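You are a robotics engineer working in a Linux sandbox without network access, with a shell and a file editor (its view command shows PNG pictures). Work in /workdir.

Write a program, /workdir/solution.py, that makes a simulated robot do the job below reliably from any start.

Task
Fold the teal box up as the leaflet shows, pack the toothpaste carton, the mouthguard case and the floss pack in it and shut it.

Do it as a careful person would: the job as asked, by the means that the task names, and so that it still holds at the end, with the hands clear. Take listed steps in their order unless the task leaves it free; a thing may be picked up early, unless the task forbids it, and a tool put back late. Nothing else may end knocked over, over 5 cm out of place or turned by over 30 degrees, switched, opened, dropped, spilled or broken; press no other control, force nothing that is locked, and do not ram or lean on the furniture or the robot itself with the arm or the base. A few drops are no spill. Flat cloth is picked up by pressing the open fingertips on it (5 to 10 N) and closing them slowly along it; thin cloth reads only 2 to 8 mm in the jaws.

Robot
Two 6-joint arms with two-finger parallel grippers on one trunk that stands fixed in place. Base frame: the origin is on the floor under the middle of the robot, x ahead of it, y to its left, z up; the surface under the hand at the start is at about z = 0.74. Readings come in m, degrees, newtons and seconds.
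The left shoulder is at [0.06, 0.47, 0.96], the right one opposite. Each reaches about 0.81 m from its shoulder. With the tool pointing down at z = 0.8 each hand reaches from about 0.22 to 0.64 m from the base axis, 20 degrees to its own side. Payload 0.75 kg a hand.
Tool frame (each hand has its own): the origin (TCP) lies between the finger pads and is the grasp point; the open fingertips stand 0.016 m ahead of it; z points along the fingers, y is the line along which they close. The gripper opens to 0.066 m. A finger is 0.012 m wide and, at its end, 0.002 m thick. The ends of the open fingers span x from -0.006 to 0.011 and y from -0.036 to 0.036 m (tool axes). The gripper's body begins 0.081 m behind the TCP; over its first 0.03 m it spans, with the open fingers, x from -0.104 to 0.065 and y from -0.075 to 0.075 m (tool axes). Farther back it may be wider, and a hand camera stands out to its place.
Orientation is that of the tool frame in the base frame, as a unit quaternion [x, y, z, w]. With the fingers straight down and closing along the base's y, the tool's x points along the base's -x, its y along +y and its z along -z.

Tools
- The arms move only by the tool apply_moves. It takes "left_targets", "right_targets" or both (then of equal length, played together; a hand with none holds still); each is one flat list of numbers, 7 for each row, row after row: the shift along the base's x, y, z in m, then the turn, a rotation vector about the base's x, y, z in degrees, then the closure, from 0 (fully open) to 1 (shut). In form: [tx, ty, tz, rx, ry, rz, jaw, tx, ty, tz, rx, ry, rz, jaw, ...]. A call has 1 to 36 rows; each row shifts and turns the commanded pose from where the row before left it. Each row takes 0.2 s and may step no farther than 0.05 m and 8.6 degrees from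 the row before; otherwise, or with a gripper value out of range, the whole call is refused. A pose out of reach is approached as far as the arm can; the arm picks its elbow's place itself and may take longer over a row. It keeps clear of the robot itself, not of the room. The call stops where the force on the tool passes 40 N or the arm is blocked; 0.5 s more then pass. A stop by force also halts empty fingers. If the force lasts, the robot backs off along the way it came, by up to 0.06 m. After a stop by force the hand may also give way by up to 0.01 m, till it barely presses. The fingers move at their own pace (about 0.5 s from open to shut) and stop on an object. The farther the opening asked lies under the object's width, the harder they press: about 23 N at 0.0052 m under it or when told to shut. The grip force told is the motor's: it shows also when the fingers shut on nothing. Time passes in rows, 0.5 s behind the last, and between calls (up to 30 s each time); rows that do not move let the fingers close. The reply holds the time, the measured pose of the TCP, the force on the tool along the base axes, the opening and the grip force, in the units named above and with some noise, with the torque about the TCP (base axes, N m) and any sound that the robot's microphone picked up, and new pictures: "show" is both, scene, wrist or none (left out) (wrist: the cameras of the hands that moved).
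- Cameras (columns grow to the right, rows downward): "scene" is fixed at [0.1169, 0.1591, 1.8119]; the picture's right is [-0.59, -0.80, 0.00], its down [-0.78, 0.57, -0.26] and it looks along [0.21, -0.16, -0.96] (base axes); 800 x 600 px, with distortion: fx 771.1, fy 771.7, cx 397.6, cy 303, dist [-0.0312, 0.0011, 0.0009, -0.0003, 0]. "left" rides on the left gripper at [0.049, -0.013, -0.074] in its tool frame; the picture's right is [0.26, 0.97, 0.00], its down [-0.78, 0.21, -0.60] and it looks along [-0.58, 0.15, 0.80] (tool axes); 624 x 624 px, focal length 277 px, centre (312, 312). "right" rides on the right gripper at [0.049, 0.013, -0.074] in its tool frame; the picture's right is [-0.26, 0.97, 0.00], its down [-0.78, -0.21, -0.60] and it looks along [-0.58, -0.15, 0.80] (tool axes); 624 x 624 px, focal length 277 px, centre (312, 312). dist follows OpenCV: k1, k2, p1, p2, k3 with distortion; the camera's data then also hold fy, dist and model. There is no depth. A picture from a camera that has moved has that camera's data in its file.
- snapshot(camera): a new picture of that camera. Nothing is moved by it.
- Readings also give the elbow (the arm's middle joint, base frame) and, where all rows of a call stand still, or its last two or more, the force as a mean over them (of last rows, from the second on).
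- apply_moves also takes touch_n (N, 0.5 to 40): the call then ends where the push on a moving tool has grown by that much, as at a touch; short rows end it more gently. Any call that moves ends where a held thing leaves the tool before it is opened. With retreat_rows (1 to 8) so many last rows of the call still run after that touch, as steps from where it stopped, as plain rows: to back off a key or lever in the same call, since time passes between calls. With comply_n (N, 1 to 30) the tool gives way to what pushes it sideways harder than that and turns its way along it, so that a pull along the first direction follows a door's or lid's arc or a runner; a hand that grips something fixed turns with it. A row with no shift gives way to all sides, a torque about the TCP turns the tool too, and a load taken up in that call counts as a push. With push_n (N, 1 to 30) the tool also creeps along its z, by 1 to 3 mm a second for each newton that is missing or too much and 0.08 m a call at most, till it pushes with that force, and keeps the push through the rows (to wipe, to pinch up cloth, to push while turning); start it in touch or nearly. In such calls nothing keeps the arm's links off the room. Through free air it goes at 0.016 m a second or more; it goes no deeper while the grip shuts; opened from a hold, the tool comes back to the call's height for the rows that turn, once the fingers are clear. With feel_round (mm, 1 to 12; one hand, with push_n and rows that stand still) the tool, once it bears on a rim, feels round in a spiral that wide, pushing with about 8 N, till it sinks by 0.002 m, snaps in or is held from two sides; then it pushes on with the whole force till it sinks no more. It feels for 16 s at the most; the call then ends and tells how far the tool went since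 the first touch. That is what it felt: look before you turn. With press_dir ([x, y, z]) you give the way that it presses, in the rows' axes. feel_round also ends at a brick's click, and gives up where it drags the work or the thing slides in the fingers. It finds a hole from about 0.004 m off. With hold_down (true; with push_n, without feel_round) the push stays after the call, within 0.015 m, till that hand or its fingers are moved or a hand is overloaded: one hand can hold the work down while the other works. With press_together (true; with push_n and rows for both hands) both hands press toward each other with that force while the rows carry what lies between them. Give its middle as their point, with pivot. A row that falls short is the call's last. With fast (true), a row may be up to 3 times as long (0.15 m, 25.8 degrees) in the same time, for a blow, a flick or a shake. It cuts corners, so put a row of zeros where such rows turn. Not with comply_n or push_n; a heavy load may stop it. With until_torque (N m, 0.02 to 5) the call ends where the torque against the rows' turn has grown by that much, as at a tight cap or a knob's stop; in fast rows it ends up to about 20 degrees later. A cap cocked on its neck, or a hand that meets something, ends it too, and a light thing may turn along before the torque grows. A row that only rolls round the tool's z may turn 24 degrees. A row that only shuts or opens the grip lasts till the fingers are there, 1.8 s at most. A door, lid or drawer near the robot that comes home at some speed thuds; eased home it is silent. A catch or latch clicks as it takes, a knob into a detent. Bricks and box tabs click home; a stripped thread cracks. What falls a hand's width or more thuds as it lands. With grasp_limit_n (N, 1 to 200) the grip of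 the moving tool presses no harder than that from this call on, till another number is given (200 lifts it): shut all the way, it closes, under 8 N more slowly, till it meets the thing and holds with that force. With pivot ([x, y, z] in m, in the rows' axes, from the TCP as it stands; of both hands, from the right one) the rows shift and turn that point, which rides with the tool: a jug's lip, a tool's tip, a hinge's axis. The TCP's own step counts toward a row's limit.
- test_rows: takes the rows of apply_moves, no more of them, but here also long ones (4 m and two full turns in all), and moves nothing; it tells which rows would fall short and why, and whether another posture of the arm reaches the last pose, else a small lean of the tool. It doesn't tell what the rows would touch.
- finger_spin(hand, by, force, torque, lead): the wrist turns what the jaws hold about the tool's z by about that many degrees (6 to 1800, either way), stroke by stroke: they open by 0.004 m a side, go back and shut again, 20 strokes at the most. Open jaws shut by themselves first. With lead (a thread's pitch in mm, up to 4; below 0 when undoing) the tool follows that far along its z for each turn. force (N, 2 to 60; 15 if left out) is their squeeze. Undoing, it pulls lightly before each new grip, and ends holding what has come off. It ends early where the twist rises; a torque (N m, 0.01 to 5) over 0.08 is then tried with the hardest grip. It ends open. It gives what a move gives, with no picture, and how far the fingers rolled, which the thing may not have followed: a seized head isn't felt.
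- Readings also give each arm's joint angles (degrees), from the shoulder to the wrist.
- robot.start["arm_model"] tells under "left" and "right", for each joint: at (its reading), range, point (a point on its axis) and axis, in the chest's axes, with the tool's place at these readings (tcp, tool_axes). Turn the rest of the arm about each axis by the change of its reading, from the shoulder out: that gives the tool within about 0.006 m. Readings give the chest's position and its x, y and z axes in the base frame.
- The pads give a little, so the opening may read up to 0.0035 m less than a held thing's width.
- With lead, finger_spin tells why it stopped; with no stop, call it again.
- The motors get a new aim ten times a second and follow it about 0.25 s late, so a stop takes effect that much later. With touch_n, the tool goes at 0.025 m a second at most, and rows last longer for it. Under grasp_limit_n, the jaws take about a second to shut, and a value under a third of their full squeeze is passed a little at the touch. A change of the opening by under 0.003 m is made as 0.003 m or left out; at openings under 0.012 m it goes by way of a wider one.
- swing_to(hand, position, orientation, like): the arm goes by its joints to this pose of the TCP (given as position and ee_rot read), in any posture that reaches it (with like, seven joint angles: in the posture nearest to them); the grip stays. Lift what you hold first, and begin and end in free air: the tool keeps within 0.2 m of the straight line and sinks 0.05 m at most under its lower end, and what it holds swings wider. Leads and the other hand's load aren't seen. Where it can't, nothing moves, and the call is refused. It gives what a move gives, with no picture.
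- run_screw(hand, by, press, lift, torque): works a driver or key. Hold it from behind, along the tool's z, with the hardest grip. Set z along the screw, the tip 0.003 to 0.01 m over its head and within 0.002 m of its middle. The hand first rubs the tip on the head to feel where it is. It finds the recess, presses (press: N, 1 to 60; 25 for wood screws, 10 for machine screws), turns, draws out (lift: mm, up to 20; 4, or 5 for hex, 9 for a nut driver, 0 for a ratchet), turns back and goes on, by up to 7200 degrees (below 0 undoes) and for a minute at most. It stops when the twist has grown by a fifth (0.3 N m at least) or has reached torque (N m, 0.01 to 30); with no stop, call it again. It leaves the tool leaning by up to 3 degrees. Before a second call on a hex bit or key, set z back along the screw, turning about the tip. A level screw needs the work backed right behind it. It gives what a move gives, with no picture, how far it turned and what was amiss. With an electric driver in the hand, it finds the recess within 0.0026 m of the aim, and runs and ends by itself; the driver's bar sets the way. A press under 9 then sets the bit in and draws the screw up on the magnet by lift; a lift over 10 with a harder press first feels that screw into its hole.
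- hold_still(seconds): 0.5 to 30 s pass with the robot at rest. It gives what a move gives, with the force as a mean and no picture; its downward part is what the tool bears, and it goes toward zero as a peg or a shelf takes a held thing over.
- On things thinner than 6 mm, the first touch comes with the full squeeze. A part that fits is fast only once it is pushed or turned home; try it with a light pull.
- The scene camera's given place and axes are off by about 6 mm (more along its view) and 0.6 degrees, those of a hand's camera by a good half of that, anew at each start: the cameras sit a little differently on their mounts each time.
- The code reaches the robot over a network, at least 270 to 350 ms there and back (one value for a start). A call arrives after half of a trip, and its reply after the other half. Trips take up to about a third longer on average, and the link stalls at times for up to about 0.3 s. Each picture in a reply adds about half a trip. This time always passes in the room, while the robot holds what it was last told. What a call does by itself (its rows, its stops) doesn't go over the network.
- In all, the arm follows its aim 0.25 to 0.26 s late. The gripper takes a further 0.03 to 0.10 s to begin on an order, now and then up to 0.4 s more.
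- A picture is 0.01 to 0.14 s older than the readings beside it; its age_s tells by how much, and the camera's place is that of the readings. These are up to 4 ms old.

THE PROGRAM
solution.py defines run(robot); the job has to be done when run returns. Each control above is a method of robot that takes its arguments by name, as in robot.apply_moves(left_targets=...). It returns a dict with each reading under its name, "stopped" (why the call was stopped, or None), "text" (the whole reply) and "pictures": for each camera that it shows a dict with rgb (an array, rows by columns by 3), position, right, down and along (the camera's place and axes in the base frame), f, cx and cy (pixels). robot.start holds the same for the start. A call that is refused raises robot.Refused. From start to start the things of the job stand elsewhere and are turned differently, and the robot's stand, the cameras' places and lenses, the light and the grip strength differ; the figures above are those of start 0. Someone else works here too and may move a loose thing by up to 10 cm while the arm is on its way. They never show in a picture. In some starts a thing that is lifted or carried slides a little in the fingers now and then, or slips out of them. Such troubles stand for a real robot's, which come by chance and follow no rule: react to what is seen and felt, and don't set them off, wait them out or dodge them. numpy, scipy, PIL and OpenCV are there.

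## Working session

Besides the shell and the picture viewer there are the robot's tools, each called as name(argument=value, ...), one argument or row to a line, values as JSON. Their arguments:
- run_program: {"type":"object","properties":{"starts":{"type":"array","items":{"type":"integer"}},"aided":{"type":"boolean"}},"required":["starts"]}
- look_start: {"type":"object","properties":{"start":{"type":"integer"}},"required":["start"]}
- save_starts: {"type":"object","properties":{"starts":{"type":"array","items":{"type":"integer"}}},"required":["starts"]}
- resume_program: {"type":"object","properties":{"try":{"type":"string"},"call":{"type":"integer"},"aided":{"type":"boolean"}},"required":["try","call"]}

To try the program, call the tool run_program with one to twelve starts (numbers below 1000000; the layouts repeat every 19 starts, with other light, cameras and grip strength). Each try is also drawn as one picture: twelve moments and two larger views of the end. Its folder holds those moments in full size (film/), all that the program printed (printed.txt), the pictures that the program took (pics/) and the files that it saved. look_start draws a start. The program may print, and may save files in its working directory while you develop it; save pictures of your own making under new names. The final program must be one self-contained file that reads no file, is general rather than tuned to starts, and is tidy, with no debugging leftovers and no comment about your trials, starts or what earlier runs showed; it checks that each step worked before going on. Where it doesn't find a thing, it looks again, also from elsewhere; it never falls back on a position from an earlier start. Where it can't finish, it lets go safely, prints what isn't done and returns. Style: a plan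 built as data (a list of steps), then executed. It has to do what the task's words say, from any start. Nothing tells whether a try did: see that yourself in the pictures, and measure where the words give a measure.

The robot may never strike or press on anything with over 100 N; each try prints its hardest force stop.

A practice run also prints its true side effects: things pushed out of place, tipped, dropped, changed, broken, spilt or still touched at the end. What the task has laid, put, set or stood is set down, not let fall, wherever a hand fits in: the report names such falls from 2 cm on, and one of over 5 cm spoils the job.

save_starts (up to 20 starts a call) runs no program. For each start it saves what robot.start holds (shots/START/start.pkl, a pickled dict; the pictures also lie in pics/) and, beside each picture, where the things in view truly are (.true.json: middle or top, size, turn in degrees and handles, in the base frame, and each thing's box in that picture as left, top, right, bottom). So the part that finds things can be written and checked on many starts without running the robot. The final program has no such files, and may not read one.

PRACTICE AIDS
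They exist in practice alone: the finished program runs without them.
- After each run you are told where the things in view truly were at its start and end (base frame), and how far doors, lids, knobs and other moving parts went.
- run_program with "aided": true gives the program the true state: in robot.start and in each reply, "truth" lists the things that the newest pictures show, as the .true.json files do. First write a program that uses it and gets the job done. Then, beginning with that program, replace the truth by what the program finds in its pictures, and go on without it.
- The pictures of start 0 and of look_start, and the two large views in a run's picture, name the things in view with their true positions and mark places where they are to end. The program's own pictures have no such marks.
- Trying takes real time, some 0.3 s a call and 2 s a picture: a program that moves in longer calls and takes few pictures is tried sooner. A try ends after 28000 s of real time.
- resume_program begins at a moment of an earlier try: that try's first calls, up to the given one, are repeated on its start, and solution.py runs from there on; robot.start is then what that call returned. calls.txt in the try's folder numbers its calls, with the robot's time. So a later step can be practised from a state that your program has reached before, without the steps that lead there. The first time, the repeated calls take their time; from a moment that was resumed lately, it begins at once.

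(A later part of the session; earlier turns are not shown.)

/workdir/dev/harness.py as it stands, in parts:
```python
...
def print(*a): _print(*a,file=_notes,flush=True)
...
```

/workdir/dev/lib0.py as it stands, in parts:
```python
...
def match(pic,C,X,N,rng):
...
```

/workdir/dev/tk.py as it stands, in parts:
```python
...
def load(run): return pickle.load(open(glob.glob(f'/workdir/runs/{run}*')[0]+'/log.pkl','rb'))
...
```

```bash
cd /workdir && cat src/c_track.py
```

```text
# ---------------------------------------------------------------- seeing

class Picture:
    def __init__(self, camera, data):
        self.camera, self.data, self.rgb = camera, data, data["rgb"]
        self.focal = np.array([data["f"], data.get("fy", data["f"])])
        self.centre = np.array([data["cx"], data["cy"]]) - 0.5
        given = np.column_stack([data["right"], data["down"], data["along"]])
        self.frame = placed(Rotation.from_matrix(given).as_matrix(), data["position"])
        smooth = cv2.GaussianBlur(self.rgb.astype(np.float32), (0, 0), 0.7)
        r, g, b = np.moveaxis(smooth, 2, 0)
        self.brightness = smooth.max(2)
        self.chroma = (g + b) / 2 - r
        strength = (np.minimum(g, b) - r) / (g + r + 20)
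        self.teal = (np.clip((strength - 0.08) / 0.1, 0, 1) * (b < 1.3 * g) * (g < 1.5 * b)).astype(np.float32)
        dark = ((self.brightness < 62) & (self.teal < 0.5)).astype(np.uint8)
        dark = cv2.dilate(cv2.morphologyEx(dark, cv2.MORPH_OPEN, np.ones((7, 7))), np.ones((7, 7)))
        self.clear = 1 - dark.astype(np.float32)

    def project(self, frame, points):
        local = (points - frame[:3, 3]) @ frame[:3, :3]
        x, y = np.moveaxis(local[..., :2] / np.maximum(local[..., 2:], 1e-3), -1, 0)
        k1, k2, p1, p2, k3 = self.data.get("dist", np.zeros(5))
        r = np.minimum(x * x + y * y, 2)
        gain = 1 + r * (k1 + r * (k2 + r * k3))
        bent = [x * gain + 2 * p1 * x * y + p2 * (r + 2 * x * x), y * gain + p1 * (r + 2 * y * y) + 2 * p2 * x * y]
        return np.stack(bent, -1) * self.focal + self.centre


def sample(image, pixels, order=1):
    return map_coordinates(image, np.moveaxis(pixels[..., ::-1], -1, 0), order=order)


def profiles(pixels, normals, span):
    """Offsets up to span, and the pixels along each normal in half steps, 3 px farther both ways."""
    steps = np.arange(-span - 3, span + 3.01, 0.5)
    return steps[6:-6], pixels[:, None] + normals[:, None] * steps[:, None]


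def best_offsets(offsets, strength):
    """Where each row of edge strengths peaks, to a fraction of a pixel, and how high."""
    row = np.arange(len(strength))
    peak = np.argmax(strength * np.exp(-0.5 * (offsets / offsets[-1]) ** 2), 1)
    before, at, after = (strength[row, np.clip(peak + k, 0, len(offsets) - 1)] for k in (-1, 0, 1))
    return offsets[peak] + 0.5 * np.clip((before - after) / (2 * (before - 2 * at + after) - 1e-6), -0.5, 0.5), at


def fit_mount(picture, width):
    """The hand camera's frame in the tool, found from the outline of the fingers."""
    points, along = [], []
    for s in (1, -1):
        for back in np.arange(2, 30, 1.5):
            points += [[8.72 + 0.207 * back, s * (width / 2 + 2.5 + 0.414 * back), 16 - back],
                       [-0.96 - 0.35 * back, s * (width / 2 + 0.094 * back), 16 - back]]
            along += [[0.207 * s, 0.414, -s], [0.35 * s, -0.094, s]]
        for x in np.linspace(0.5, 7.3, 10):
            points.append([x, s * width / 2, 16])
            along.append([s, 0, 0])
    points, along = np.array(points) / 1000, np.array(along)
    prior, change = np.repeat([0.003, 0.3], 3), np.zeros(6)

    def seen(at, change):
        return picture.project(nudged(MOUNT[picture.camera], change), at)

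    for span in (24, 16, 10, 5, 3):
        pixels = seen(points, change)
        normals = unit(seen(points + along * 1e-4, change) - pixels)[:, ::-1] * [1, -1]
        offsets, line = profiles(pixels, normals, span)
        grey = sample(picture.brightness, line)
        found, strength = best_offsets(offsets, np.where(grey[:, :-12] < 70, grey[:, 8:-4] - grey[:, 4:-8], 0))
        edges = pixels + normals * found[:, None]
        for _ in range(4):
            miss = np.sum((seen(points, change) - edges) * normals, 1)
            slope = np.column_stack([np.sum((seen(points, change + step) - edges) * normals, 1) - miss
                                     for step in np.diag(prior) / 100]) * 100
            weight = (strength > 15) / (1 + (5 * miss / span) ** 2)
            change -= prior * np.linalg.solve(slope.T @ (slope * weight[:, None]) + np.eye(6),
                                              slope.T @ (weight * miss) + change / prior)
    return nudged(MOUNT[picture.camera], change), np.mean((strength > 15) & (np.abs(miss) < 0.7))


POSE, ANGLES, SCENE = slice(0, 3), slice(3, 17), slice(35, 41)
JOINTS = {"left": slice(17, 23), "right": slice(26, 32)}
SHIFT = {"left": slice(23, 26), "right": slice(32, 35)}
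JOINT_DOUBT = np.array([1.0, 1.5, 1.5, 2.0, 2.0, 2.0])


class Tracker:
    """A Kalman filter over the box's pose and creases and the errors of both arms and the scene camera."""

    def __init__(self):
        arm = [*JOINT_DOUBT, 0.003, 0.003, 0.003]
        self.x = np.zeros(41)
        self.cov = np.diag(np.r_[0.02, 0.02, 5, np.full(14, 0.5), arm, arm, np.repeat([0.006, 0.6], 3)] ** 2)
        self.joints, self.mount = {}, dict(MOUNT)
        self.random = np.random.default_rng(0)

    def angle(self, name):
        return self.x[2 + NAMES.index(name)]

    def doubt(self, name):
        i = 2 + NAMES.index(name)
        return np.sqrt(self.cov[i, i])

    def expect(self, name, angle, doubt):
        i = 2 + NAMES.index(name)
        self.cov[i], self.cov[:, i] = 0, 0
        self.x[i], self.cov[i, i] = angle, doubt ** 2

    def may_have_slid(self, millimetres):
        self.cov[POSE, POSE] += np.diag([millimetres / 1000, millimetres / 1000, millimetres / 3]) ** 2

    def arm_moved(self, hand, joints):
        travel = np.abs(joints - self.joints.get(hand, joints))
        self.cov[JOINTS[hand], JOINTS[hand]] += np.diag(0.005 * travel)
        self.cov[SHIFT[hand], SHIFT[hand]] += np.eye(3) * 1e-8 * travel.sum()
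        self.joints[hand] = joints

    def frames(self, x=None):
        x = self.x if x is None else x
        return panel_frames(x[POSE], x[ANGLES])

    def tool(self, hand, joints=None, x=None):
        """The tool's true frame at these joint readings."""
        x = self.x if x is None else x
        tool = forward(hand, (self.joints[hand] if joints is None else joints) + x[JOINTS[hand]])[0]
        return placed(tool[:3, :3], tool[:3, 3] + x[SHIFT[hand]])

    def camera(self, picture, x=None):
        x = self.x if x is None else x
        if picture.camera == "scene":
            return nudged(picture.frame, x[SCENE])
        return self.tool(picture.camera, x=x) @ self.mount[picture.camera]

    def hidden(self, picture, eye, points):
        """Which points the robot's own arms or base plate hide."""
        rays = points - eye
        hidden = (picture.camera == "scene") & (eye[0] + rays[:, 0] * (0.84 - eye[2]) / rays[:, 2] < 0.185)
        for hand in set(HANDS) - {picture.camera}:
            links = forward(hand, self.joints[hand] + self.x[JOINTS[hand]])[2][[0, 2, 3]]
            balls = [(c, 0.055) for a, b in zip(links, links[1:]) for c in np.linspace(a, b, 8)]
            balls += [(apply(self.tool(hand), c), radius) for c, radius in (
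                ((0, 0, -0.14), 0.06), ((-0.095, 0, -0.115), 0.05), ((0.045, 0, -0.09), 0.04),
                ((0, 0.045, -0.09), 0.045), ((0, -0.045, -0.09), 0.045), ((0, 0, -0.035), 0.03))]
            for centre, radius in balls:
                nearest = np.clip(rays @ (centre - eye) / np.sum(rays * rays, 1), 0, 1)
                hidden |= np.linalg.norm(eye + rays * nearest[:, None] - centre, axis=1) < radius
        return hidden

    def edges(self, picture, x, probe=1.5, ignore=()):
        """The rim points at which teal should end: panel, point, pixel, outward normal and m per pixel."""
        frames, camera = self.frames(x), self.camera(picture, x)
        eye = camera[:3, 3]
        points = np.einsum("nij,nj->ni", frames[RIM_PANEL, :3, :3], RIM_POINT) + frames[RIM_PANEL, :3, 3]
        along = np.einsum("nij,nj->ni", frames[RIM_PANEL, :3, :3], RIM_ALONG)
        pixels, depth = picture.project(camera, points), (points - eye) @ camera[:3, 2]
        keep = np.flatnonzero((depth > 0.02) & (sample(picture.clear, pixels) > 0.5) & ~np.isin(RIM_PANEL, ignore))
        keep = keep[~self.hidden(picture, eye, points[keep])]
        keep = keep[cast_rays(frames, eye, points[keep])[0] > 1 - 0.0005 / depth[keep]]
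        points, pixels, along = points[keep], pixels[keep], along[keep]
        tangents = picture.project(camera, points + along * 1e-4) - pixels
        normals = unit(tangents)[:, ::-1] * [1, -1]
        across = unit(np.cross(along, points - eye))
        rate = np.sum((picture.project(camera, points + across * 1e-4) - pixels) * normals, 1) / 1e-4
        across /= np.where(np.abs(rate) < 1, 1, rate)[:, None]
        ahead, behind = (cast_rays(frames, eye, points + s * probe * across)[1] for s in (1, -1))
        out = np.where(behind, 1, -1)[:, None]
        lit = np.cross(along, frames[RIM_PANEL[keep], :3, 2])[:, 2] > 0.3
        use = (ahead != behind) & (lit | ~cast_rays(frames, eye, points + 2.5 * probe * out * across)[1])
        return RIM_PANEL[keep][use], points[use], pixels[use], (normals * out)[use], (across * out)[use]

    def slopes(self, picture, x, panels, points, across):
        """How many pixels each edge point moves outward for a change of each state."""
        frames, pull = self.frames(x), across / np.sum(across * across, 1, keepdims=True)

        def about(axis, pivot):
            return np.radians(np.sum(pull * np.cross(axis, points - pivot), 1))

        slopes = np.zeros((len(points), 41))
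        slopes[:, POSE] = np.column_stack([pull[:, :2], about(EZ, frames[0, :3, 3])])
        for i in range(1, len(NAMES)):
            slopes[:, 2 + i] = CARRIED_BY[panels, i] * about(frames[i, :3, :3] @ CREASE_AXIS[i],
                                                            apply(frames[i], CREASE_POINT[i]))
        hand = picture.camera
        if hand == "scene":
            eye = self.camera(picture, x)[:3, 3]
            slopes[:, SCENE] = -np.column_stack([pull, *(about(axis, eye) for axis in np.eye(3))])
        else:
            _, joint_axes, pivots = forward(hand, self.joints[hand] + x[JOINTS[hand]])
            slopes[:, JOINTS[hand]] = -np.column_stack(list(map(about, joint_axes, pivots + x[SHIFT[hand]])))
            slopes[:, SHIFT[hand]] = -pull
        return slopes

    @staticmethod
    def find_edges(picture, pixels, normals, span):
        """How far outward of each pixel the teal ends, and whether it does so within span."""
        offsets, line = profiles(pixels, normals, span)
        chroma, teal, clear = (sample(image, line) for image in (picture.chroma, picture.teal, picture.clear))
        faded = (teal[:, 9:-3] < 0.5) | (np.minimum(chroma[:, 7:-5], chroma[:, 9:-3]) < 0.55 * chroma[:, 2:-10])
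        ends = (teal[:, 2:-10] > 0.7) & faded & (clear[:, 8:-4] > 0.9)
        found, strength = best_offsets(offsets, (chroma[:, 4:-8] - chroma[:, 8:-4]) * ends)
        return found, strength > 6

    def align_roughly(self, picture, x, ignore):
        """A random search within the present doubt for the state that covers the teal best."""
        root = np.linalg.cholesky(self.cov + 1e-12 * np.eye(41))
        mean, spread = np.linalg.solve(root, x - self.x), np.eye(41) * 1.3
        for blur in (10, 6, 3):
            x = self.x + root @ mean
            panels, points, pixels, normals, across = (a[::2] for a in self.edges(picture, x, 4, ignore))
            if len(panels) < 10:
                break
            slopes = self.slopes(picture, x, panels, points, across) @ root
            basis = np.linalg.svd(slopes, full_matrices=False)[2][:8]
            cover = cv2.GaussianBlur((picture.teal - 0.5) * picture.clear, (0, 0), blur / 2)
            step, doubt = np.zeros(len(basis)), basis @ spread @ basis.T
            for _ in range(4):
                trials = np.vstack([step, self.random.multivariate_normal(step, doubt, 400)])
                moved = pixels + (trials @ (slopes @ basis.T).T)[..., None] * normals
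                score = (sample(cover, moved - blur * normals, 0) - sample(cover, moved + blur * normals, 0)).sum(1)
                best = trials[np.argsort(np.sum((mean + trials @ basis) ** 2, 1) - 2 * score)[:30]]
                step, doubt = best.mean(0), np.cov(best.T) + 0.15 * doubt
            mean, spread = mean + step @ basis, spread * 0.3
        return self.x + root @ mean

    def align(self, picture, x, spans, ignore=()):
        """Fit the edges; returns the state and its covariance."""
        cov = self.cov
        for span in spans:
            panels, points, pixels, normals, across = self.edges(picture, x, ignore=ignore)
            found, ok = self.find_edges(picture, pixels, normals, span)
            slopes = self.slopes(picture, x, panels, points, across)
            wanted = found + slopes @ (x - self.x)
            for _ in range(4):
                miss = wanted - slopes @ (x - self.x)
                weight = ok / (1 + (4 * miss / span) ** 2) / (1.5 + span / 4) ** 2
                cov = np.linalg.solve(np.eye(41) + self.cov @ slopes.T @ (slopes * weight[:, None]), self.cov)
                x = self.x + cov @ slopes.T @ (weight * wanted)
        return x, (cov + cov.T) / 2

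    def agreement(self, picture, x, span=2):
        """For each panel, how many of its edge points were found and how many were expected."""
        panels, _, pixels, normals, _ = self.edges(picture, x)
        ok = self.find_edges(picture, pixels, normals, span)[1]
        return np.bincount(panels, ok, len(NAMES)), np.bincount(panels, minlength=len(NAMES))

    def scan(self, picture, x, panel):
        """The angle of a crease at which the picture agrees best, or None if it doesn't tell."""
        i, doubt = 2 + panel, self.doubt(NAMES[panel])
        angles = np.arange(max(0, self.x[i] - 3 * doubt), min(130, self.x[i] + 3 * doubt), 2.5)
        scores = []
        for angle in angles:
            found, expected = self.agreement(picture, np.r_[x[:i], angle, x[i + 1:]], 3)
            scores.append(np.sum(found - 0.5 * expected) - 0.5 * ((angle - self.x[i]) / doubt) ** 2)
        best = np.argmax(scores)
        rivals = np.array(scores)[np.abs(angles - angles[best]) > 12]
        return angles[best] if len(rivals) == 0 or scores[best] > rivals.max() + 2 else None

    def search(self, picture, turns):
        """Look for the box all over the table, turned by any of these angles from its last known yaw."""
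        camera, cell = self.camera(picture), 0.004
        eye, pose = camera[:3, 3], self.x[POSE].copy()
        grid = np.stack(np.meshgrid(np.arange(-0.3, 1.1, cell), np.arange(-0.9, 0.9, cell)), -1)
        ground = np.concatenate([grid, np.full_like(grid[..., :1], TABLE)], -1)
        view = sample((picture.teal - 0.5) * picture.clear, picture.project(camera, ground))
        view[self.hidden(picture, eye, ground.reshape(-1, 3)).reshape(view.shape)] = 0
        shape = np.zeros((181, 181), np.uint8)
        for frame, name in zip(self.frames(), NAMES):
            rays = apply(frame, [(x / 1000, y / 1000, 0) for x, y in PANELS[name][3]]) - eye
            shadow = eye[:2] + rays[:, :2] * (TABLE - eye[2]) / rays[:, 2:]
            cv2.fillConvexPoly(shape, np.int32(np.round((shadow - pose[:2]) / cell + 90)), 1)
        pattern = 2 * shape.astype(np.float32) - cv2.dilate(shape, np.ones((11, 11)))
        matches = []
        for angle in turns:
            turned = cv2.warpAffine(pattern, cv2.getRotationMatrix2D((90, 90), -float(angle), 1), (181, 181))
            _, score, _, (column, row) = cv2.minMaxLoc(cv2.matchTemplate(view, turned, cv2.TM_CCORR))
            matches.append((score, *grid[row + 90, column + 90], wrap(pose[2] + angle)))
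        self.x[POSE] = max(matches)[1:]
        self.cov[POSE], self.cov[:, POSE] = 0, 0
        self.may_have_slid(10)

    def update(self, picture):
        """Take a picture in. Returns the share of the expected edges that it shows; a poor fit is dropped."""
        before = self.x.copy(), self.cov.copy()
        unsure = [i for i in range(1, len(NAMES)) if self.doubt(NAMES[i]) > 5]
        ignore = np.flatnonzero(CARRIED_BY[:, unsure].any(1))
        x = self.align_roughly(picture, self.x, ignore)
        x = self.align(picture, x, (10, 6, 3), ignore)[0]
        for panel in unsure:
            angle = self.scan(picture, x, panel)
            if angle is not None:
                x[2 + panel] = angle
                self.expect(NAMES[panel], angle, 4)
        unsure = [i for i in unsure if self.doubt(NAMES[i]) > 5]
        self.x, self.cov = self.align(picture, x, (4, 3, 2), np.flatnonzero(CARRIED_BY[:, unsure].any(1)))
        found, expected = (counts.sum() for counts in self.agreement(picture, self.x))
        share = found / max(expected, 40)
        if share < 0.55:
            self.x, self.cov = before
        return share
```

```bash
cd /workdir && cat src/d_rig.py src/e_steps.py src/f_plan.py src/g_probe.py
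```

```text
# ---------------------------------------------------------------- moving

DEAD_BAND = np.array([0.15, 1.05, 0.37, 0.12, 0.2, 0.1])
SAG = np.array([0, 0.18, 0.03, 0.3, 0.15, 0])
STIFFNESS = np.array([2.8, 2.85, 5.3, 2.2, 4.0, 1.0])
DOWN = axes(-EZ, EY)


@dataclass
class Way:
    """A place for the middle of the fingertips, the tool's axes, the opening (mm) and the push (N) there."""
    position: np.ndarray
    rotation: np.ndarray
    opening: float = None
    push: np.ndarray = field(default_factory=lambda: np.zeros(3))


class Spot:
    """Axes that lie on the table, in which ways are given in mm."""

    def __init__(self, x, y, yaw):
        self.pose = np.array([x, y, yaw])
        self.frame = placed(turn(EZ * yaw), [x, y, TABLE])

    def __call__(self, point, rotation, opening=None, push=(0, 0, 0)):
        yaw = self.frame[:3, :3]
        return Way(apply(self.frame, np.divide(point, 1000)), yaw @ rotation, opening, yaw @ push)

    def local(self, position):
        return (position - self.frame[:3, 3]) @ self.frame[:3, :3] * 1000


class Arm:
    """Turns ways into rows, making up for the joints' friction, sag and reading errors."""

    def __init__(self, hand, tracker, reading):
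        self.hand, self.tracker, self.slack = hand, tracker, np.zeros(6)
        self.read(reading)
        self.settle()
        self.opening = self.width

    def read(self, reading):
        joints = np.array(reading[self.hand + "_joint angles"])[[0, 1, 3, 4, 5, 6]] * JOINT_SIGN[self.hand]
        tool, joint_axes, points = forward(self.hand, joints)
        slopes = np.cross(joint_axes, tool[:3, 3] - points)
        miss = reading[self.hand + "_position"] - tool[:3, 3]
        self.joints = joints + np.degrees(slopes @ np.linalg.solve(slopes.T @ slopes + 0.01 * np.eye(3), miss))
        self.tracker.arm_moved(self.hand, self.joints)
        self.width = reading[self.hand + "_grip_width"] * 1000
        self.force = np.array(reading[self.hand + "_contact_force"])

    def command_for(self, joints, push):
        tool, joint_axes, points = forward(self.hand, joints)
        wind_up = np.cross(joint_axes, apply(tool, FINGERTIP) - points) @ push / STIFFNESS
        return forward(self.hand, joints + wind_up + self.slack - SAG * gravity_torques(self.hand, joints))[0]

    def settle(self):
        """Take the arm's present place as the one that its command stands for."""
        self.goal, self.push = self.joints, np.zeros(3)
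        self.command = self.command_for(self.goal, self.push)

    def way_at(self, joints):
        tool = self.tracker.tool(self.hand, joints)
        return Way(apply(tool, FINGERTIP), tool[:3, :3])

    def here(self):
        return self.way_at(self.joints)

    def joints_for(self, way, near):
        error, shift = self.tracker.x[JOINTS[self.hand]], self.tracker.x[SHIFT[self.hand]]
        tool = placed(way.rotation, way.position - way.rotation @ FINGERTIP - shift)
        return inverse(self.hand, tool, near + error) - error

    def rows(self, ways, step, degrees):
        rows, start = [], self.way_at(self.goal)
        for way in ways:
            push = self.push
            self.opening = self.opening if way.opening is None else way.opening
            closure = float(np.clip(1 - self.opening / OPEN, 0, 1))
            shift, swing = way.position - start.position, turn_between(start.rotation, way.rotation)
            count = int(np.ceil(max(1, np.linalg.norm(shift) * 1000 / step, np.linalg.norm(swing) / degrees,
                                    np.linalg.norm(way.push - push) / 7)))
            for part in np.arange(1, count + 1) / count:
                between = Way(start.position + shift * part, turn(swing * part) @ start.rotation)
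                joints = self.joints_for(between, self.goal)
                self.slack = np.clip(self.slack + 10 * (joints - self.goal), -DEAD_BAND, DEAD_BAND)
                self.goal, self.push = joints, push + (way.push - push) * part
                command = self.command_for(joints, self.push)
                row = np.r_[command[:3, 3] - self.command[:3, 3], turn_between(self.command[:3, :3], command[:3, :3])]
                pieces = int(np.ceil(max(1, np.linalg.norm(row[:3]) / 0.0495, np.linalg.norm(row[3:]) / 8.5)))
                rows += [[*map(float, row / pieces), closure]] * pieces
                self.command = command
            start = way
        return rows


class Rig:
    """The robot with its cameras."""

    PARKED = {"left": (0.27, 0.55, 1.03), "right": (0.27, -0.5, 1.03)}

    def __init__(self, robot):
        self.robot, self.tracker = robot, Tracker()
        self.arms = {hand: Arm(hand, self.tracker, robot.start) for hand in HANDS}
        self.reply = robot.start

    def call(self, control, **arguments):
        self.reply = getattr(self.robot, control)(**arguments)
        if "left_position" in self.reply:
            for arm in self.arms.values():
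                arm.read(self.reply)
        return self.reply

    def move(self, step=40, degrees=7.5, pressing=False, options=None, **ways):
        """Lead one or both hands through their ways. Returns whether they went all the way."""
        rows = {hand: self.arms[hand].rows(ways[hand], step, degrees) for hand in ways}
        count, whole = max(map(len, rows.values())), True
        for part in rows.values():
            part += [[0] * 6 + part[-1][6:]] * (count - len(part))
        for first in range(0, count, 36):
            targets = {hand + "_targets": sum(part[first:first + 36], []) for hand, part in rows.items()}
            reply = self.call("apply_moves", **targets, **(options or {}))
            if reply["stopped"] or "out of reach" in reply["text"]:
                whole = False
                break
        if not (whole and pressing):
            for hand in ways:
                self.arms[hand].settle()
        return whole

    def wait(self, seconds):
        self.call("hold_still", seconds=seconds)

    def picture(self, camera):
        return Picture(camera, self.call("snapshot", camera=camera)["pictures"][camera])

    def look(self, camera):
        return self.tracker.update(self.picture(camera))

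    def box(self):
        return Spot(*self.tracker.x[POSE])

    def travel(self, **ways):
        """Go to a way over the top of everything on the table."""
        routes = {}
        for hand, way in ways.items():
            here = self.arms[hand].here()
            height = max(TABLE + 0.12, here.position[2], way.position[2])
            routes[hand] = [Way(np.r_[here.position[:2], max(here.position[2], TABLE + 0.12)], here.rotation),
                            Way(np.r_[way.position[:2], max(way.position[2], TABLE + 0.12)], way.rotation, way.opening),
                            way]
        return self.move(**routes)

    def park(self, *hands):
        """Clear the scene camera's view."""
        ways = {hand: Way(np.array(self.PARKED[hand]), axes(-EZ, EX if hand == "left" else -EX)) for hand in hands}
        away = {hand: way for hand, way in ways.items()
                if np.linalg.norm(self.arms[hand].here().position - way.position) > 0.03}
        if away:
            self.travel(**away)


# ---------------------------------------------------------------- the steps

def lean(x, y):
    """The fingers' direction when the hand leans by these angles toward X and toward Y."""
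    return unit([-sin(x) / cos(x), -sin(y) / cos(y), -1])


def find_box(rig, turns=range(-45, 46, 3)):
    """Take a clear look at the box from above, searching the table if it isn't where it was."""
    rig.park(*HANDS)
    picture = rig.picture("scene")
    if rig.tracker.update(picture) < 0.7:
        rig.tracker.search(picture, turns)
        if rig.tracker.update(picture) < 0.55:
            raise Trouble("the box is not in sight")


def get_ready(rig):
    for hand in HANDS:
        picture = Picture(hand, rig.robot.start["pictures"][hand])
        rig.tracker.mount[hand] = fit_mount(picture, rig.arms[hand].width)[0]
    rig.park(*HANDS)
    rig.tracker.x[POSE] = 0.35, 0.15, 0
    rig.tracker.search(rig.picture("scene"), range(-180, 180, 3))
    find_box(rig)


def slide_blank(rig, goal):
    """Press both fingertips on the floor and draw the blank to its place."""
    for _ in range(4):
        box = rig.box()
        miss = goal - box.pose
        if np.hypot(*miss[:2]) < 0.012 and abs(miss[2]) < 5:
            return
        tool = axes(-EZ, EX)
        rig.travel(left=box((0, 50, 70), tool, OPEN))
        rig.look("left")
        box = rig.box()
        rig.move(left=[box((0, 50, 12), tool)])
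        rig.move(left=[box((0, 50, -1), tool)], step=4, pressing=True)
        rig.move(left=[Spot(*goal)((0, 50, -1), tool)], step=10, degrees=3, pressing=True)
        rig.move(left=[Spot(*goal)((0, 50, 40), tool)])
        rig.tracker.x[POSE] = goal
        rig.tracker.may_have_slid(20)
        find_box(rig)


@dataclass
class Flap:
    """A panel that lies flat, and how to take it: at a point of its crease, from which it reaches outward."""
    name: str
    hand: str
    point: tuple
    outward: tuple
    width: float
    closing: int

    def way(self, box, out, up, elevation, opening, push=(0, 0)):
        """The fingertips' middle in the plane across the crease; the hand rises from it at that elevation."""
        u = np.array([*self.outward, 0.0])
        y = self.closing * (sin(elevation) * u - cos(elevation) * EZ)
        tool = axes(-(cos(elevation) * u + sin(elevation) * EZ), y)
        return box(np.array([*self.point, up]) + out * u, tool, opening, push[0] * u + push[1] * EZ)

    def astride(self, box, out, up, tilt, gap, opening, push=(0, 0)):
        """The inner fingertip at that place, with the outer one a gap farther out and raised by the tilt."""
        return self.way(box, out + gap / 2 * cos(tilt), up + gap / 2 * sin(tilt), 90 + tilt, opening, push)


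def prise_up(rig, flap):
    """Pinch a flat panel between its crease and its edge, and tip it up."""
    hand, gap = flap.hand, flap.width + 13
    tilt = -np.degrees(4.6 / gap)
    rig.travel(**{hand: flap.astride(rig.box(), -9.5, 70, tilt, gap, gap)})
    rig.look(hand)
    rig.move(**{hand: [flap.astride(rig.box(), -9.5, 18, tilt, gap, gap)]}, step=15)
    rig.look(hand)
    box = rig.box()
    rig.move(**{hand: [flap.astride(box, -9.5, -6, tilt, gap, gap)]}, step=4, pressing=True)
    rig.move(**{hand: [flap.astride(box, -9.5, -6, tilt, gap, 0)]}, pressing=True, options={"grasp_limit_n": 8})
    held = flap.width - 3

    def stroke(start, end, gap, opening):
        tilts = np.linspace(start, end, 8)[1:]
        return {hand: [flap.astride(box, -2.5, -6, t, gap, opening) for t in tilts]}

    rig.move(**stroke(tilt, 50, held, 0), degrees=8, pressing=True)
    rig.wait(1.5)
    rig.move(**stroke(50, 4, gap, gap), degrees=8, pressing=True)
    rig.move(**{hand: [flap.astride(box, -2.5, -6, 4, held, 0)]}, pressing=True)
    rig.move(**stroke(4, 50, held, 0), degrees=8, pressing=True)
    rig.wait(1.5)
    rig.move(**{hand: [flap.astride(box, -2.5, -6, 50, held, OPEN)] * 2 + [flap.astride(box, -2.5, 50, 40, held, OPEN),
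                                                                         flap.way(box, 20, 75, 80, OPEN)]})
    rig.tracker.may_have_slid(5)
    rig.tracker.expect(flap.name, 40, 12)
    rig.look(hand)


def fold_over(rig, flap, angle, goal):
    """Clamp a raised panel and bend it past upright, sliding the box to the goal on the way."""
    hand, box, reach = flap.hand, rig.box(), flap.width - 15
    rest = rig.tracker.angle(flap.name)
    out, up = (flap.width - 20) * cos(rest), flap.width * sin(rest) - 11

    def clamped(spot, elevation, opening=0):
        return flap.way(spot, reach * cos(elevation), HALF_CARD + reach * sin(elevation), elevation, opening)

    rig.move(**{hand: [flap.way(box, out, up, 80, OPEN)]}, step=12)
    rig.move(**{hand: [flap.way(box, out, up, 80, 0), clamped(box, 80)]}, step=5, pressing=True,
             options={"grasp_limit_n": 200})
    there = Spot(*goal)
    rig.move(**{hand: [clamped(box, 90), clamped(there, 90)]}, step=12, degrees=4, pressing=True)
    rig.move(**{hand: [clamped(there, e) for e in np.linspace(90, angle, 10)[1:]]}, pressing=True)
    rig.wait(5)
    rig.move(**{hand: [clamped(there, e) for e in np.linspace(angle, 90, 9)[1:]] + [clamped(there, 90, 30)] * 2})
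    rig.move(**{hand: [flap.way(there, 0, 90, 90, 30)]})
    rig.tracker.x[POSE] = goal
    rig.tracker.may_have_slid(12)
    rig.tracker.expect(flap.name, 0.65 * (angle - 10), 10)
    find_box(rig)


FAR_SIDE = Flap("far side", "left", (86.5, 35), (1, 0), 53, 1)
NEAR_SIDE = Flap("near side", "left", (-86.5, 35), (-1, 0), 53, -1)


PLAN = [
    (get_ready,),
    (slide_blank, (0.335, 0.13, 0)),
    (prise_up, FAR_SIDE),
    (fold_over, FAR_SIDE, 146, (0.385, 0.13, 5)),
    (prise_up, NEAR_SIDE),
    (fold_over, NEAR_SIDE, 146, (0.33, 0.11, 0)),
]

def probe(rig, flap, press, pinch, drift, s):
    hand, L = flap.hand, flap.width
    arm, u = rig.arms[hand], np.array([*flap.outward, 0])
    rig.loud = False
    def go(*ways, say=None, **k):
        rig.move(**{hand: list(ways)}, pressing=True, **k)
        if say:
            h = arm.here(); y = flap.closing * h.rotation[:, 1]
            o, i = (box.local(h.position + s * y * arm.width / 2000) for s in (1, -1))
            print(rig.calls, say, f"t {np.degrees(np.arcsin(y[2])):.1f} zo {o[2]:.1f} zi {i[2]:.1f} xi {(i - [*flap.point, 0]) @ u:.1f} w {arm.width:.1f} f {rig.reply[hand + '_finger_force']}", rig.tell())
    wide = L + s
    low = -np.degrees(5.5 / wide)
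    rig.travel(**{hand: flap.astride(rig.box(), 5 - s, 110, low, wide, wide)})
    rig.look(hand)
    rig.move(**{hand: [flap.astride(rig.box(), 5 - s, 30, low, wide, wide)]}, step=20)
    rig.look(hand)
    box = rig.box()
    off = 0
    def at(out, tilt, gap, opening, push):
        return flap.astride(box, out + off, max(3, -gap * sin(tilt)), tilt, gap, opening, (0, -push))
    def follow():
        return (box.local(arm.here().position) - box.local(arm.way_at(arm.goal).position)) @ u
    go(at(5 - s, low, wide, wide, 0), at(5 - s, low, wide, wide, 4), at(-4 - s, low, wide, wide, 4), step=6, say="touch")
    off += follow() - 4
    grip = -np.degrees(2.1 / wide)
    go(at(-s, grip, wide, wide, 4), at(-s, grip, wide, wide, press), say="press")
    for pinch in (pinch,):
        go(at(-s, grip, wide, L - 7, press), options={"grasp_limit_n": pinch}, say=f"pinch{pinch}")
        if arm.width < wide - 4: break
    w = arm.width + 1.5
    off += follow()
    i = -s + (wide - w) / 2
    def zo():
        h = arm.here(); return box.local(h.position + flap.closing * h.rotation[:, 1] * arm.width / 2000)[2]
    z0, line = zo(), ""
    for t in (2, 5, 7, 7, 7, 8, 9, 10, 11, 12, 13, 14, 15, 16, 18, 20, 22, 24, 26, 28, 30, 33):
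        go(at(i - drift * min(t, 24) / 24, t, w, L - 7, press), at(i - drift * min(t, 24) / 24, t + 1e-3, w, L - 7, press))
        a = truth_of(rig.reply["truth"] or [])[1].get(flap.name, -1)
        line += f" {t}:{a:.1f}/{zo() - z0 - L * sin(a):.2f}/{rig.reply[hand + '_finger_force']:.0f}"
        if rig.reply[hand + "_finger_force"] < 2: break
    print(line[:140]); print(line[140:280]); print(line[280:])
    go(at(i, t, L, wide, 4), at(-8, 10, wide, wide, 2))
    rig.move(**{hand: [flap.astride(box, off - 12, 100, 0, 35, OPEN)]})
    rig.tracker.may_have_slid(15)
    rig.tracker.expect(flap.name, truth_of(rig.reply["truth"] or [])[1].get(flap.name, 10), 10)
    find_box(rig)
PLAN = PLAN[:1] + [(probe, FAR_SIDE, 20, 14, 2, 13), (probe, Flap("far wing", "left", (82.2, 217), (1, 0), 45.2, 1), 20, 14, 2, 2)]
```

```bash
cd /workdir && cat dev/harness.py dev/build.py dev/n.sh dev/pic.py dev/dry.py; ls runs | tail -20; ls start0/pics
```

```text
# ---- dev harness
import pickle, base64, copy, zlib, traceback
_notes=open('notes.txt','w')
_print=print
def print(*a): _print(*a,file=_notes,flush=True)
np.set_printoptions(precision=3, suppress=True, linewidth=200)
TRUE={'left side':'near side','right side':'far side','left front ear':'near front ear','right front ear':'far front ear','left back ear':'near back ear','right back ear':'far back ear','front wall':'front wall','wall top':'wall top','inner wall':'inner wall','back wall':'back wall','lid':'lid','left lid wing':'near wing','right lid wing':'far wing','lid flap':'flap'}
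SHORT=dict(zip(NAMES[1:],'ns fs nfe ffe nbe fbe front top inner back lid nw fw flap'.split()))
def truth_of(things):
    T={t['name']:t for t in things}
    ang={TRUE[n[9:]]:t['now'] for n,t in T.items() if n[9:] in TRUE}
    b=T.get('teal box')
    return (np.array([*b['centre'][:2],b['yaw'],b['tilt']]) if b else None),ang
def state_of(rig):
    return copy.deepcopy(dict(tracker=rig.tracker.__dict__,arms={h:{k:v for k,v in a.__dict__.items() if k!='tracker'} for h,a in rig.arms.items()},
        rest={k:v for k,v in rig.__dict__.items() if k not in('robot','tracker','arms','reply','log','marks','calls')}))
def restore(rig,st):
    rig.tracker.__dict__.update(st['tracker']); rig.__dict__.update(st['rest'])
    for h,a in rig.arms.items(): a.__dict__.update(st['arms'][h])
class DevRig(Rig):
    def __init__(s,robot):
        super().__init__(robot); s.log=[('start',robot.start,None)]; s.marks={}; s.calls=0
    def call(s,control,**a):
        before=state_of(s); r=super().call(control,**a); s.calls+=1; r['args']=(control,a); s.log.append((s.calls,r,before))
        txt=r['text']
        if r.get('stopped'): print(s.calls,'STOP',r['stopped'][:150])
        if 'out of reach' in txt: print(s.calls,'REACH',txt.split('out of reach')[1].split('\n')[0][35:])
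        if 'sound' in txt: print(s.calls,'SOUND',txt.split('sound')[1].split('\n')[0])
        return r
    def move(s,*a,**k):
        if WATCH: k['options']={**(k.get('options') or {}),'show':'wrist'} if k.get('pressing') else k.get('options')
        ok=super().move(*a,**k)
        if k.get('pressing') and WATCH and getattr(s,'loud',True):
            for h in HANDS:
                if h in k:
                    arm=s.arms[h]; print(f'  {s.calls} {h[0]} err',(s.box().frame[:3,:3].T@(arm.here().position-arm.way_at(arm.goal).position)*1000).round(1),'F',arm.force.round().astype(int),f'w={arm.width:.1f} f={s.reply[h+"_finger_force"]}',s.tell())
        return ok
    def tell(s,est=False):
        r=s.reply
        if not r.get('truth'): return ''
        p,a=truth_of(r['truth']); out=''
        if p is not None: out+=(f'd{((s.tracker.x[POSE]-p[:3])*[1000,1000,1]).round(1)}' if est else f'{p}')
        for n in NAMES[1:]:
            if n in a and (abs(a[n])>1.5 or est and abs(s.tracker.angle(n))>2): out+=f' {SHORT[n]}={a[n]:.0f}'+(f'({s.tracker.angle(n):.0f})' if est and abs(s.tracker.angle(n)-a[n])>1.5 else '')
        return out
_update=Tracker.update
def run(robot):
    rig=DevRig(robot); first=0
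    def update(t,p):
        sh=_update(t,p); print(f'  {rig.calls} see {p.camera} {sh:.2f}',rig.tell(True)); return sh
    Tracker.update=update
    if RESUME:
        first,rig.calls,st=pickle.loads(zlib.decompress(base64.b64decode(RESUME))); restore(rig,st)
        if 'left_position' in robot.start:
            for a in rig.arms.values(): a.read(robot.start)
    try:
        for i,(f,*a) in list(enumerate(PLAN))[first:LAST]:
            rig.marks[i]=(rig.calls,state_of(rig)); print(f"== {i} {f.__name__} call {rig.calls} t={rig.reply.get('time_s')}")
            f(rig,*a)
        rig.marks[i+1]=(rig.calls,state_of(rig)); print(f"== {i+1} END call {rig.calls}",rig.tracker.x[POSE])
    except Exception: traceback.print_exc(file=_notes,limit=-2); _notes.flush()
    finally:
        pickle.dump(rig.marks,open('marks.pkl','wb')); pickle.dump(rig.log,open('log.pkl','wb'))
"""build.py [--from RUN STEP [AS]] [--last N] [--watch]"""
import sys,glob,pickle,zlib,base64
a=sys.argv[1:]; src=''.join(open(f).read() for f in sorted(glob.glob('/workdir/src/?_*.py')))
res=None
if '--from' in a:
    i=a.index('--from'); d=sorted(glob.glob(f'/workdir/runs/{a[i+1]}*'))[0]; k=int(a[i+2]); calls,st=pickle.load(open(d+'/marks.pkl','rb'))[k]
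    if len(a)>i+3 and a[i+3].isdigit(): k=int(a[i+3])
    res=base64.b64encode(zlib.compress(pickle.dumps((k,calls,st)))).decode(); print('resume',d.split('/')[-1],'call',calls)
last=int(a[a.index('--last')+1]) if '--last' in a else None
open('/workdir/solution.py','w').write(src+f'\nRESUME={res!r}\nLAST={last}\nWATCH={"--watch" in a}\n'+open('/workdir/dev/harness.py').read())
#!/bin/bash
# n.sh [run] : notes of a run (default the last), without box poses
r=${1:-$(ls -d /workdir/runs/* | tail -1 | sed 's/.*\/\([0-9]*\)_.*/\1/')}
for d in /workdir/runs/$r*; do echo "## $(basename $d)"; sed -E 's/\[ *0\.[0-9]+ +-?0\.[0-9]+ +-?[0-9]+\. +0\. +\]//; s/ +/ /g; s/\[ /[/g' $d/notes.txt | cut -c1-150; done
"""pic.py cols height  run:call:cam[:l,t,r,b] ...  (cam l/r/s; run may be left out to repeat)"""
import sys,glob,pickle,cv2,numpy as np
sys.path.insert(0,'/workdir/dev')
from mont import mont
import os
if os.path.exists('/workdir/v/a.png'): os.remove('/workdir/v/a.png')
logs={};ims=[];labs=[];run=None;crop={}
for a in sys.argv[3:]:
    p=a.split(':'); run=p[0] or run; cam={'l':'left','r':'right','s':'scene'}[p[2]]
    if run not in logs: logs[run]=pickle.load(open(sorted(glob.glob(f'/workdir/runs/{run}*'))[0]+'/log.pkl','rb'))
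    if len(p)>3: crop[cam]=[int(v) for v in p[3].split(',')]
    for n in p[1].split(','):
        r=[e for e in logs[run] if str(e[0])==n][0][1]; im=r['pictures'][cam]['rgb'][...,::-1]
        if cam in crop: c=crop[cam]; im=im[c[1]:c[3],c[0]:c[2]]
        ims.append(im.copy()); labs.append(f'{run} {n}')
mont(ims,'/workdir/v/a.png',int(sys.argv[1]),int(sys.argv[2]),labs)
"""kinematic dry run: perfect robot, no pictures; reports limits and clearances"""
import sys,glob,itertools
for f in sorted(glob.glob('/workdir/src/?_*.py')): exec(open(f).read())
np.set_printoptions(precision=3, suppress=True, linewidth=200)
BOXES=[(-35,35,-75,75,-111,-78),(-30,30,-38,38,-150,-111),(-125,-30,-25,25,-150,-85),(30,67,-28,28,-105,-72),(-35,35,-35,35,-235,-150)]
def cloud():
    P=[]
    for b in BOXES:
        g=np.array(list(itertools.product(*[np.linspace(b[2*i],b[2*i+1],max(2,int((b[2*i+1]-b[2*i])/12)+1)) for i in range(3)])))
        P.append(g[np.any([(g[:,i]==b[2*i])|(g[:,i]==b[2*i+1]) for i in range(3)],0)])
    return np.vstack(P)/1000
BODY=cloud()
from scipy.spatial import cKDTree
class Fake:
    class Refused(Exception): pass
    def __init__(s):
        s.q={'left':np.array([-51.8,16.3,78.8,0,85.5,-51.8]),'right':np.array([29,16.6,81.3,0,82.8,28.9])}; s.w={h:0.066 for h in HANDS}; s.t=0; s.worst={}; s.start=s.rep(); s.tag=''
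    def rep(s):
        r={'stopped':None,'text':'','time_s':s.t}
        for h in HANDS:
            r[h+'_joint angles']=np.insert(s.q[h]*JOINT_SIGN[h],2,0); r[h+'_position']=forward(h,s.q[h])[0][:3,3]; r[h+'_grip_width']=s.w[h]; r[h+'_contact_force']=[0,0,0]; r[h+'_finger_force']=0
        return r
    def note(s,k,v,lim):
        if v<lim and v<s.worst.get(k,(1e9,))[0]: s.worst[k]=(round(float(v),1),s.n)
    n=0
    def apply_moves(s,left_targets=None,right_targets=None,**kw):
        T={h:np.reshape(v,(-1,7)) for h,v in zip(HANDS,(left_targets,right_targets)) if v is not None}; s.n+=1
        for i in range(len(next(iter(T.values())))):
            s.t+=0.2
            for h in T:
                f=nudged(forward(h,s.q[h])[0],T[h][i,:6]); q=inverse(h,f,s.q[h]); s.note(h[0]+' jump',-np.abs(q-s.q[h]).max(),-20); s.q[h]=q; s.w[h]=0.066*(1-T[h][i,6])
                for j in range(6): s.note(f'{h[0]} q{j+1}',min(q[j]-JOINT_LOW[j],JOINT_HIGH[j]-q[j]),4)
                s.note(h[0]+' sing',abs(q[4]),12)
            P={h:apply(forward(h,s.q[h])[0],BODY) for h in HANDS}
            s.note('hands',cKDTree(P['left']).query(P['right'])[0].min()*1000,40)
            F=s.rig.tracker.frames()
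            for h in T:
                p=P[h]; s.note(h[0]+' table',(p[:,2].min()-TABLE)*1000,15)
                s.note(h[0]+' plate',np.maximum(p[:,0]-0.18,p[:,2]-0.833).min()*1000,15)
                s.note(h[0]+' leaflet',((0.51-p[:,0])*cos(31)+(p[:,2]-TABLE)*sin(31)).min()*1000,15)
                for k in range(1,15):
                    if F[k][2,2]<0.95 or F[k][2,3]>TABLE+0.01:
                        l=(p-F[k][:3,3])@F[k][:3,:3]; s.note(f'{h[0]} {NAMES[k]}',(l@PLANES[k,:,:3].T-PLANES[k,:,3]).max(1).min()*1000,10)
        s.t+=0.85
        return s.rep()
    def hold_still(s,seconds): s.t+=seconds; return s.rep()
DEAD_BAND=DEAD_BAND*0; SAG=SAG*0
def look(rig,cam):
    for n in NAMES[1:]: rig.tracker.expect(n,rig.tracker.angle(n),1)
    return 1
Rig.look=look
def find_box(rig,*a,**k): rig.park(*HANDS); look(rig,0)
fake=Fake(); rig=Rig(fake); fake.rig=rig; rig.tracker.x[POSE]=0.35,0.2,-20
for i,(f,*a) in enumerate(PLAN):
    fake.worst={}; fake.n=0
    if i==0: rig.park(*HANDS)
    else: f(rig,*a)
    print(i,f.__name__,f't={fake.t:.0f}',fake.worst)
020_start0
020_start1
020_start12
021_start0
021_start9
022_start0
022_start1
022_start12
023_start0
023_start1
023_start12
024_start1
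024_start12
025_start0
025_start1
025_start12
026_start0
026_start12
027_start0
027_start17
000_left.json
000_left.png
000_right.json
000_right.png
000_scene.json
000_scene.png
```

View /workdir/start0/pics/000_scene.png

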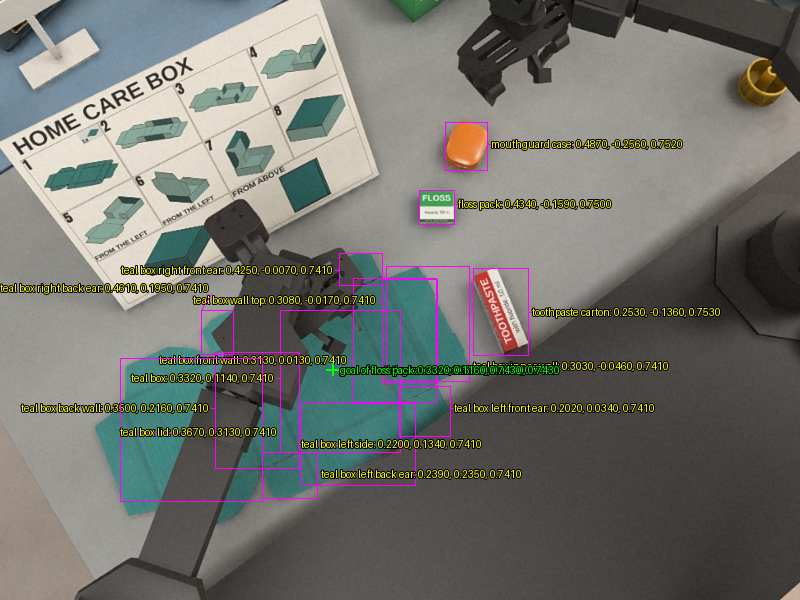

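```bash
cd /workdir && cat > /tmp/s.py <<'E'
import glob,pickle
seen=0
for d in sorted(glob.glob('runs/02[0-7]*')):
    try: L=pickle.load(open(d+'/log.pkl','rb'))
    except Exception as e: continue
    for n,r,b in L:
        if r.get('stopped') and seen<5:
            seen+=1; a=r['args'][1]; print(d,n,[ (k,len(v)//7) for k,v in a.items() if 'targets' in k],repr(r['stopped'])); print('   ',r['text'][:420].replace('\n',' | '))
E
python3 /tmp/s.py; du -sh runs; df -h . | tail -1; cat runs/027_start0/notes.txt | cut -c1-170 | head -30
```

```text
runs/021_start0 11 [('left_targets', 6)] 'stopped in row 4 (left hand): the force on the tool passed its limit at 40 N (the readings are from after the stop); the commanded pose is now the measured one'
    time_s: 24.0 | left_position: [0.3456, 0.1103, 0.7588] | left_ee_rot: [0.771, 0.637, -0.003, 0.021] | left_contact_force: [0.8, -1.0, -1.6] | left_moment: [-0.21, -0.26, -0.09] | left_grip_width: 0.0 | left_finger_force: 0.0 | left_joint angles: [51.5, 37.6, 0.0, 95.0, 0.3, 45.0, -49.6] | left_elbow: [0.203, 0.2901, 1.161] | right_position: [0.2691, -0.4945, 1.0444] | right_ee_rot: [-0.706, 0.708, 0.0, -0.001] | right_contact_force: [-0.6
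runs/021_start0 17 [('left_targets', 5)] 'stopped in row 3 (left hand): the force on the tool passed its limit at 40 N (the readings are from after the stop); the commanded pose is now the measured one'
    time_s: 39.3 | left_position: [0.3822, 0.3224, 0.7591] | left_ee_rot: [0.096, 0.995, -0.001, 0.009] | left_contact_force: [-3.2, 0.2, -0.2] | left_moment: [-0.08, -0.34, -0.04] | left_grip_width: 0.0 | left_finger_force: 0.1 | left_joint angles: [24.7, 25.1, 0.0, 120.4, -0.4, 33.5, 14.0] | left_elbow: [0.2251, 0.394, 1.206] | right_position: [0.2695, -0.4945, 1.0448] | right_ee_rot: [-0.706, 0.708, -0.001, -0.001] | right_contact_force: [
runs/021_start0 18 [('left_targets', 7)] 'stopped in row 5 (left hand): the force on the tool passed its limit at 43 N (the readings are from after the stop); the commanded pose is now the measured one'
    time_s: 41.1 | left_position: [0.3854, 0.3209, 0.7594] | left_ee_rot: [0.096, 0.995, -0.005, 0.017] | left_contact_force: [-3.5, 0.3, -1.2] | left_moment: [-0.07, -0.38, -0.08] | left_grip_width: 0.0 | left_finger_force: 0.1 | left_joint angles: [24.7, 25.1, 0.0, 120.4, -0.1, 32.4, 13.7] | left_elbow: [0.2251, 0.394, 1.206] | right_position: [0.2696, -0.4945, 1.0449] | right_ee_rot: [-0.706, 0.708, -0.001, -0.001] | right_contact_force: [
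runs/021_start0 19 [('left_targets', 7)] 'stopped in row 5 (left hand): the force on the tool passed its limit at 46 N (the readings are from after the stop); the commanded pose is now the measured one'
    time_s: 42.8 | left_position: [0.3954, 0.3168, 0.7591] | left_ee_rot: [0.095, 0.995, -0.008, 0.024] | left_contact_force: [11.5, -5.8, 1.7] | left_moment: [0.18, 0.29, -0.09] | left_grip_width: 0.0 | left_finger_force: 0.1 | left_joint angles: [24.6, 26.1, 0.0, 118.6, -0.1, 32.5, 13.7] | left_elbow: [0.229, 0.3929, 1.2029] | right_position: [0.2697, -0.4942, 1.0452] | right_ee_rot: [-0.706, 0.708, -0.001, -0.001] | right_contact_force: [-
runs/021_start0 20 [('left_targets', 8)] 'stopped in row 7 (left hand): the force on the tool passed its limit at 41 N (the readings are from after the stop); the commanded pose is now the measured one'
    time_s: 45.0 | left_position: [0.3898, 0.319, 0.7593] | left_ee_rot: [0.094, 0.994, -0.014, 0.045] | left_contact_force: [-0.4, -0.1, 0.8] | left_mean force: [23.78, -5.98, 31.96] | left_moment: [-0.1, -0.29, -0.03] | left_grip_width: 0.0 | left_finger_force: 0.0 | left_joint angles: [24.7, 24.5, 0.0, 122.0, -0.5, 28.1, 14.4] | left_elbow: [0.2221, 0.3951, 1.208] | right_position: [0.2698, -0.4942, 1.0453] | right_ee_rot: [-0.706, 0.708, 
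2.9G	runs
/dev/vda        252G  4.3G   77G   6% /
== 0 get_ready call 0 t=0.0
  3 see scene 1.00 d[ 5.5 13.7 -0.7]
== 1 probe call 3 t=None
  5 see left 1.00 d[ 6.  12.5 -0.7]
  7 see left 0.95 d[ 7.  11.3 -0.7]
8 touch t -4.9 zo -0.5 zi 5.1 xi -15.1 w 66.0 f 0.0 [  0.33    0.115 -10.      0.   ]
9 press t -2.0 zo 0.3 zi 2.7 xi -15.4 w 65.9 f 0.1 [  0.329   0.115 -10.      0.   ]
10 pinch14 t -2.1 zo 0.4 zi 2.8 xi -16.0 w 65.5 f 13.0 [  0.329   0.115 -10.      0.   ]
 2:5.3/-0.33/13 5:9.0/-0.58/13 7:11.6/-0.42/14 7:11.6/-0.37/14 7:11.6/-0.39/13 8:12.5/-0.39/13 9:14.0/-0.40/13 10:15.2/-0.38/12 11:16.3/-0.4
1/12 12:17.5/-0.34/12 13:19.0/-0.48/13 14:20.0/-0.62/13 15:20.9/-0.57/13 16:22.7/-0.36/12 18:25.0/-0.42/12 20:8.2/9.87/0

  30 see scene 1.00 d[ 7.9 11.  -0.6]
== 2 probe call 30 t=None
  32 see left 0.91 d[ 7.8 10.5 -0.5] fs=8(20)
  34 see left 0.80 d[ 7.2  9.9 -0.5] fs=8(18)
35 touch t -5.6 zo 1.7 zi 6.4 xi -0.5 w 48.8 f 1.7 [  0.327   0.113 -10.      0.   ] fs=8
36 press t -2.2 zo 2.1 zi 4.0 xi 0.3 w 48.2 f 0.6 [  0.327   0.113 -10.      0.   ] fs=8
37 pinch14 t -2.6 zo 1.8 zi 3.8 xi 0.4 w 43.9 f 13.8 [  0.327   0.113 -10.      0.   ] fs=8
 2:4.9/-0.12/13 5:7.8/0.03/12 7:9.7/0.29/12 7:9.8/0.24/13 7:9.8/0.24/12 8:10.8/0.26/13 9:11.8/0.28/12 10:12.9/0.20/12 11:13.9/0.30/12 12:14.
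6/0.28/13 13:15.8/0.28/12 14:17.0/0.37/11 15:18.0/0.47/12 16:18.9/0.50/12 18:21.1/0.48/12 20:23.0/0.55/11 22:24.9/0.49/12 24:27.0/0.63/11 26
:28.7/0.36/10 28:10.6/11.98/0
  61 see scene 1.00 d[ 7.2  9.5 -0.8] fw=11
== 3 END call 61 [ 0.331  0.124 -8.786]
```

```bash
cd /workdir && cat > /tmp/s.py <<'E'
import glob,pickle,re
seen=set()
for d in sorted(glob.glob('runs/0*')):
    try: L=pickle.load(open(d+'/log.pkl','rb'))
    except Exception as e: continue
    for e in L:
        r=e[1]
        if not isinstance(r,dict): continue
        for t in (r.get('stopped') or '', *[l for l in r.get('text','').split('\n') if not re.match(r'(left_|right_|time_s|chest|picture)',l)]):
            k=re.sub(r'[-\d.]+','#',t)[:70]
            if k and k not in seen: seen.add(k); print(d[5:],e[0],t[:330])
E
python3 /tmp/s.py | head -40
```

```text
002_start14 away left joints allow a turn about the tool's z of: [160.0, -180.0]
002_start14 away right joints allow a turn about the tool's z of: [170.0, -180.0]
002_start14  taken
006_start17 near right hand out of reach, approached as far as the arm can: row 2 (row 2: joint 2 at its end (1 is at the shoulder); short by 0.01 m and 1.0 degrees)
012_start17 press stopped in row 8 (left hand): the force on the tool passed its limit at 40 N (the readings are from after the stop); the commanded pose is now the measured one
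012_start17 press stops so far: 1, the hardest at 40 N
017_start0 59 stopped in row 14 (left hand): the arm was blocked (arm near the robot's body); the commanded pose is now the measured one
017_start0 59 left hand out of reach, approached as far as the arm can: row 14 (row 14: the arm would meet the robot's body; short by 0.027 m and 0.0 degrees)
017_start0 59 stops so far: 1
017_start0 71 stopped in row 13 (left hand): the arm was blocked (hand on the robot's body); the commanded pose is now the measured one
022_start12 30 stopped (left hand): the force on the tool passed its limit at 40 N (the readings are from after the stop); the commanded pose is now the measured one
025_start0 29 stopped in row 1 (left hand): the held thing left the tool; the commanded pose is now the measured one
```

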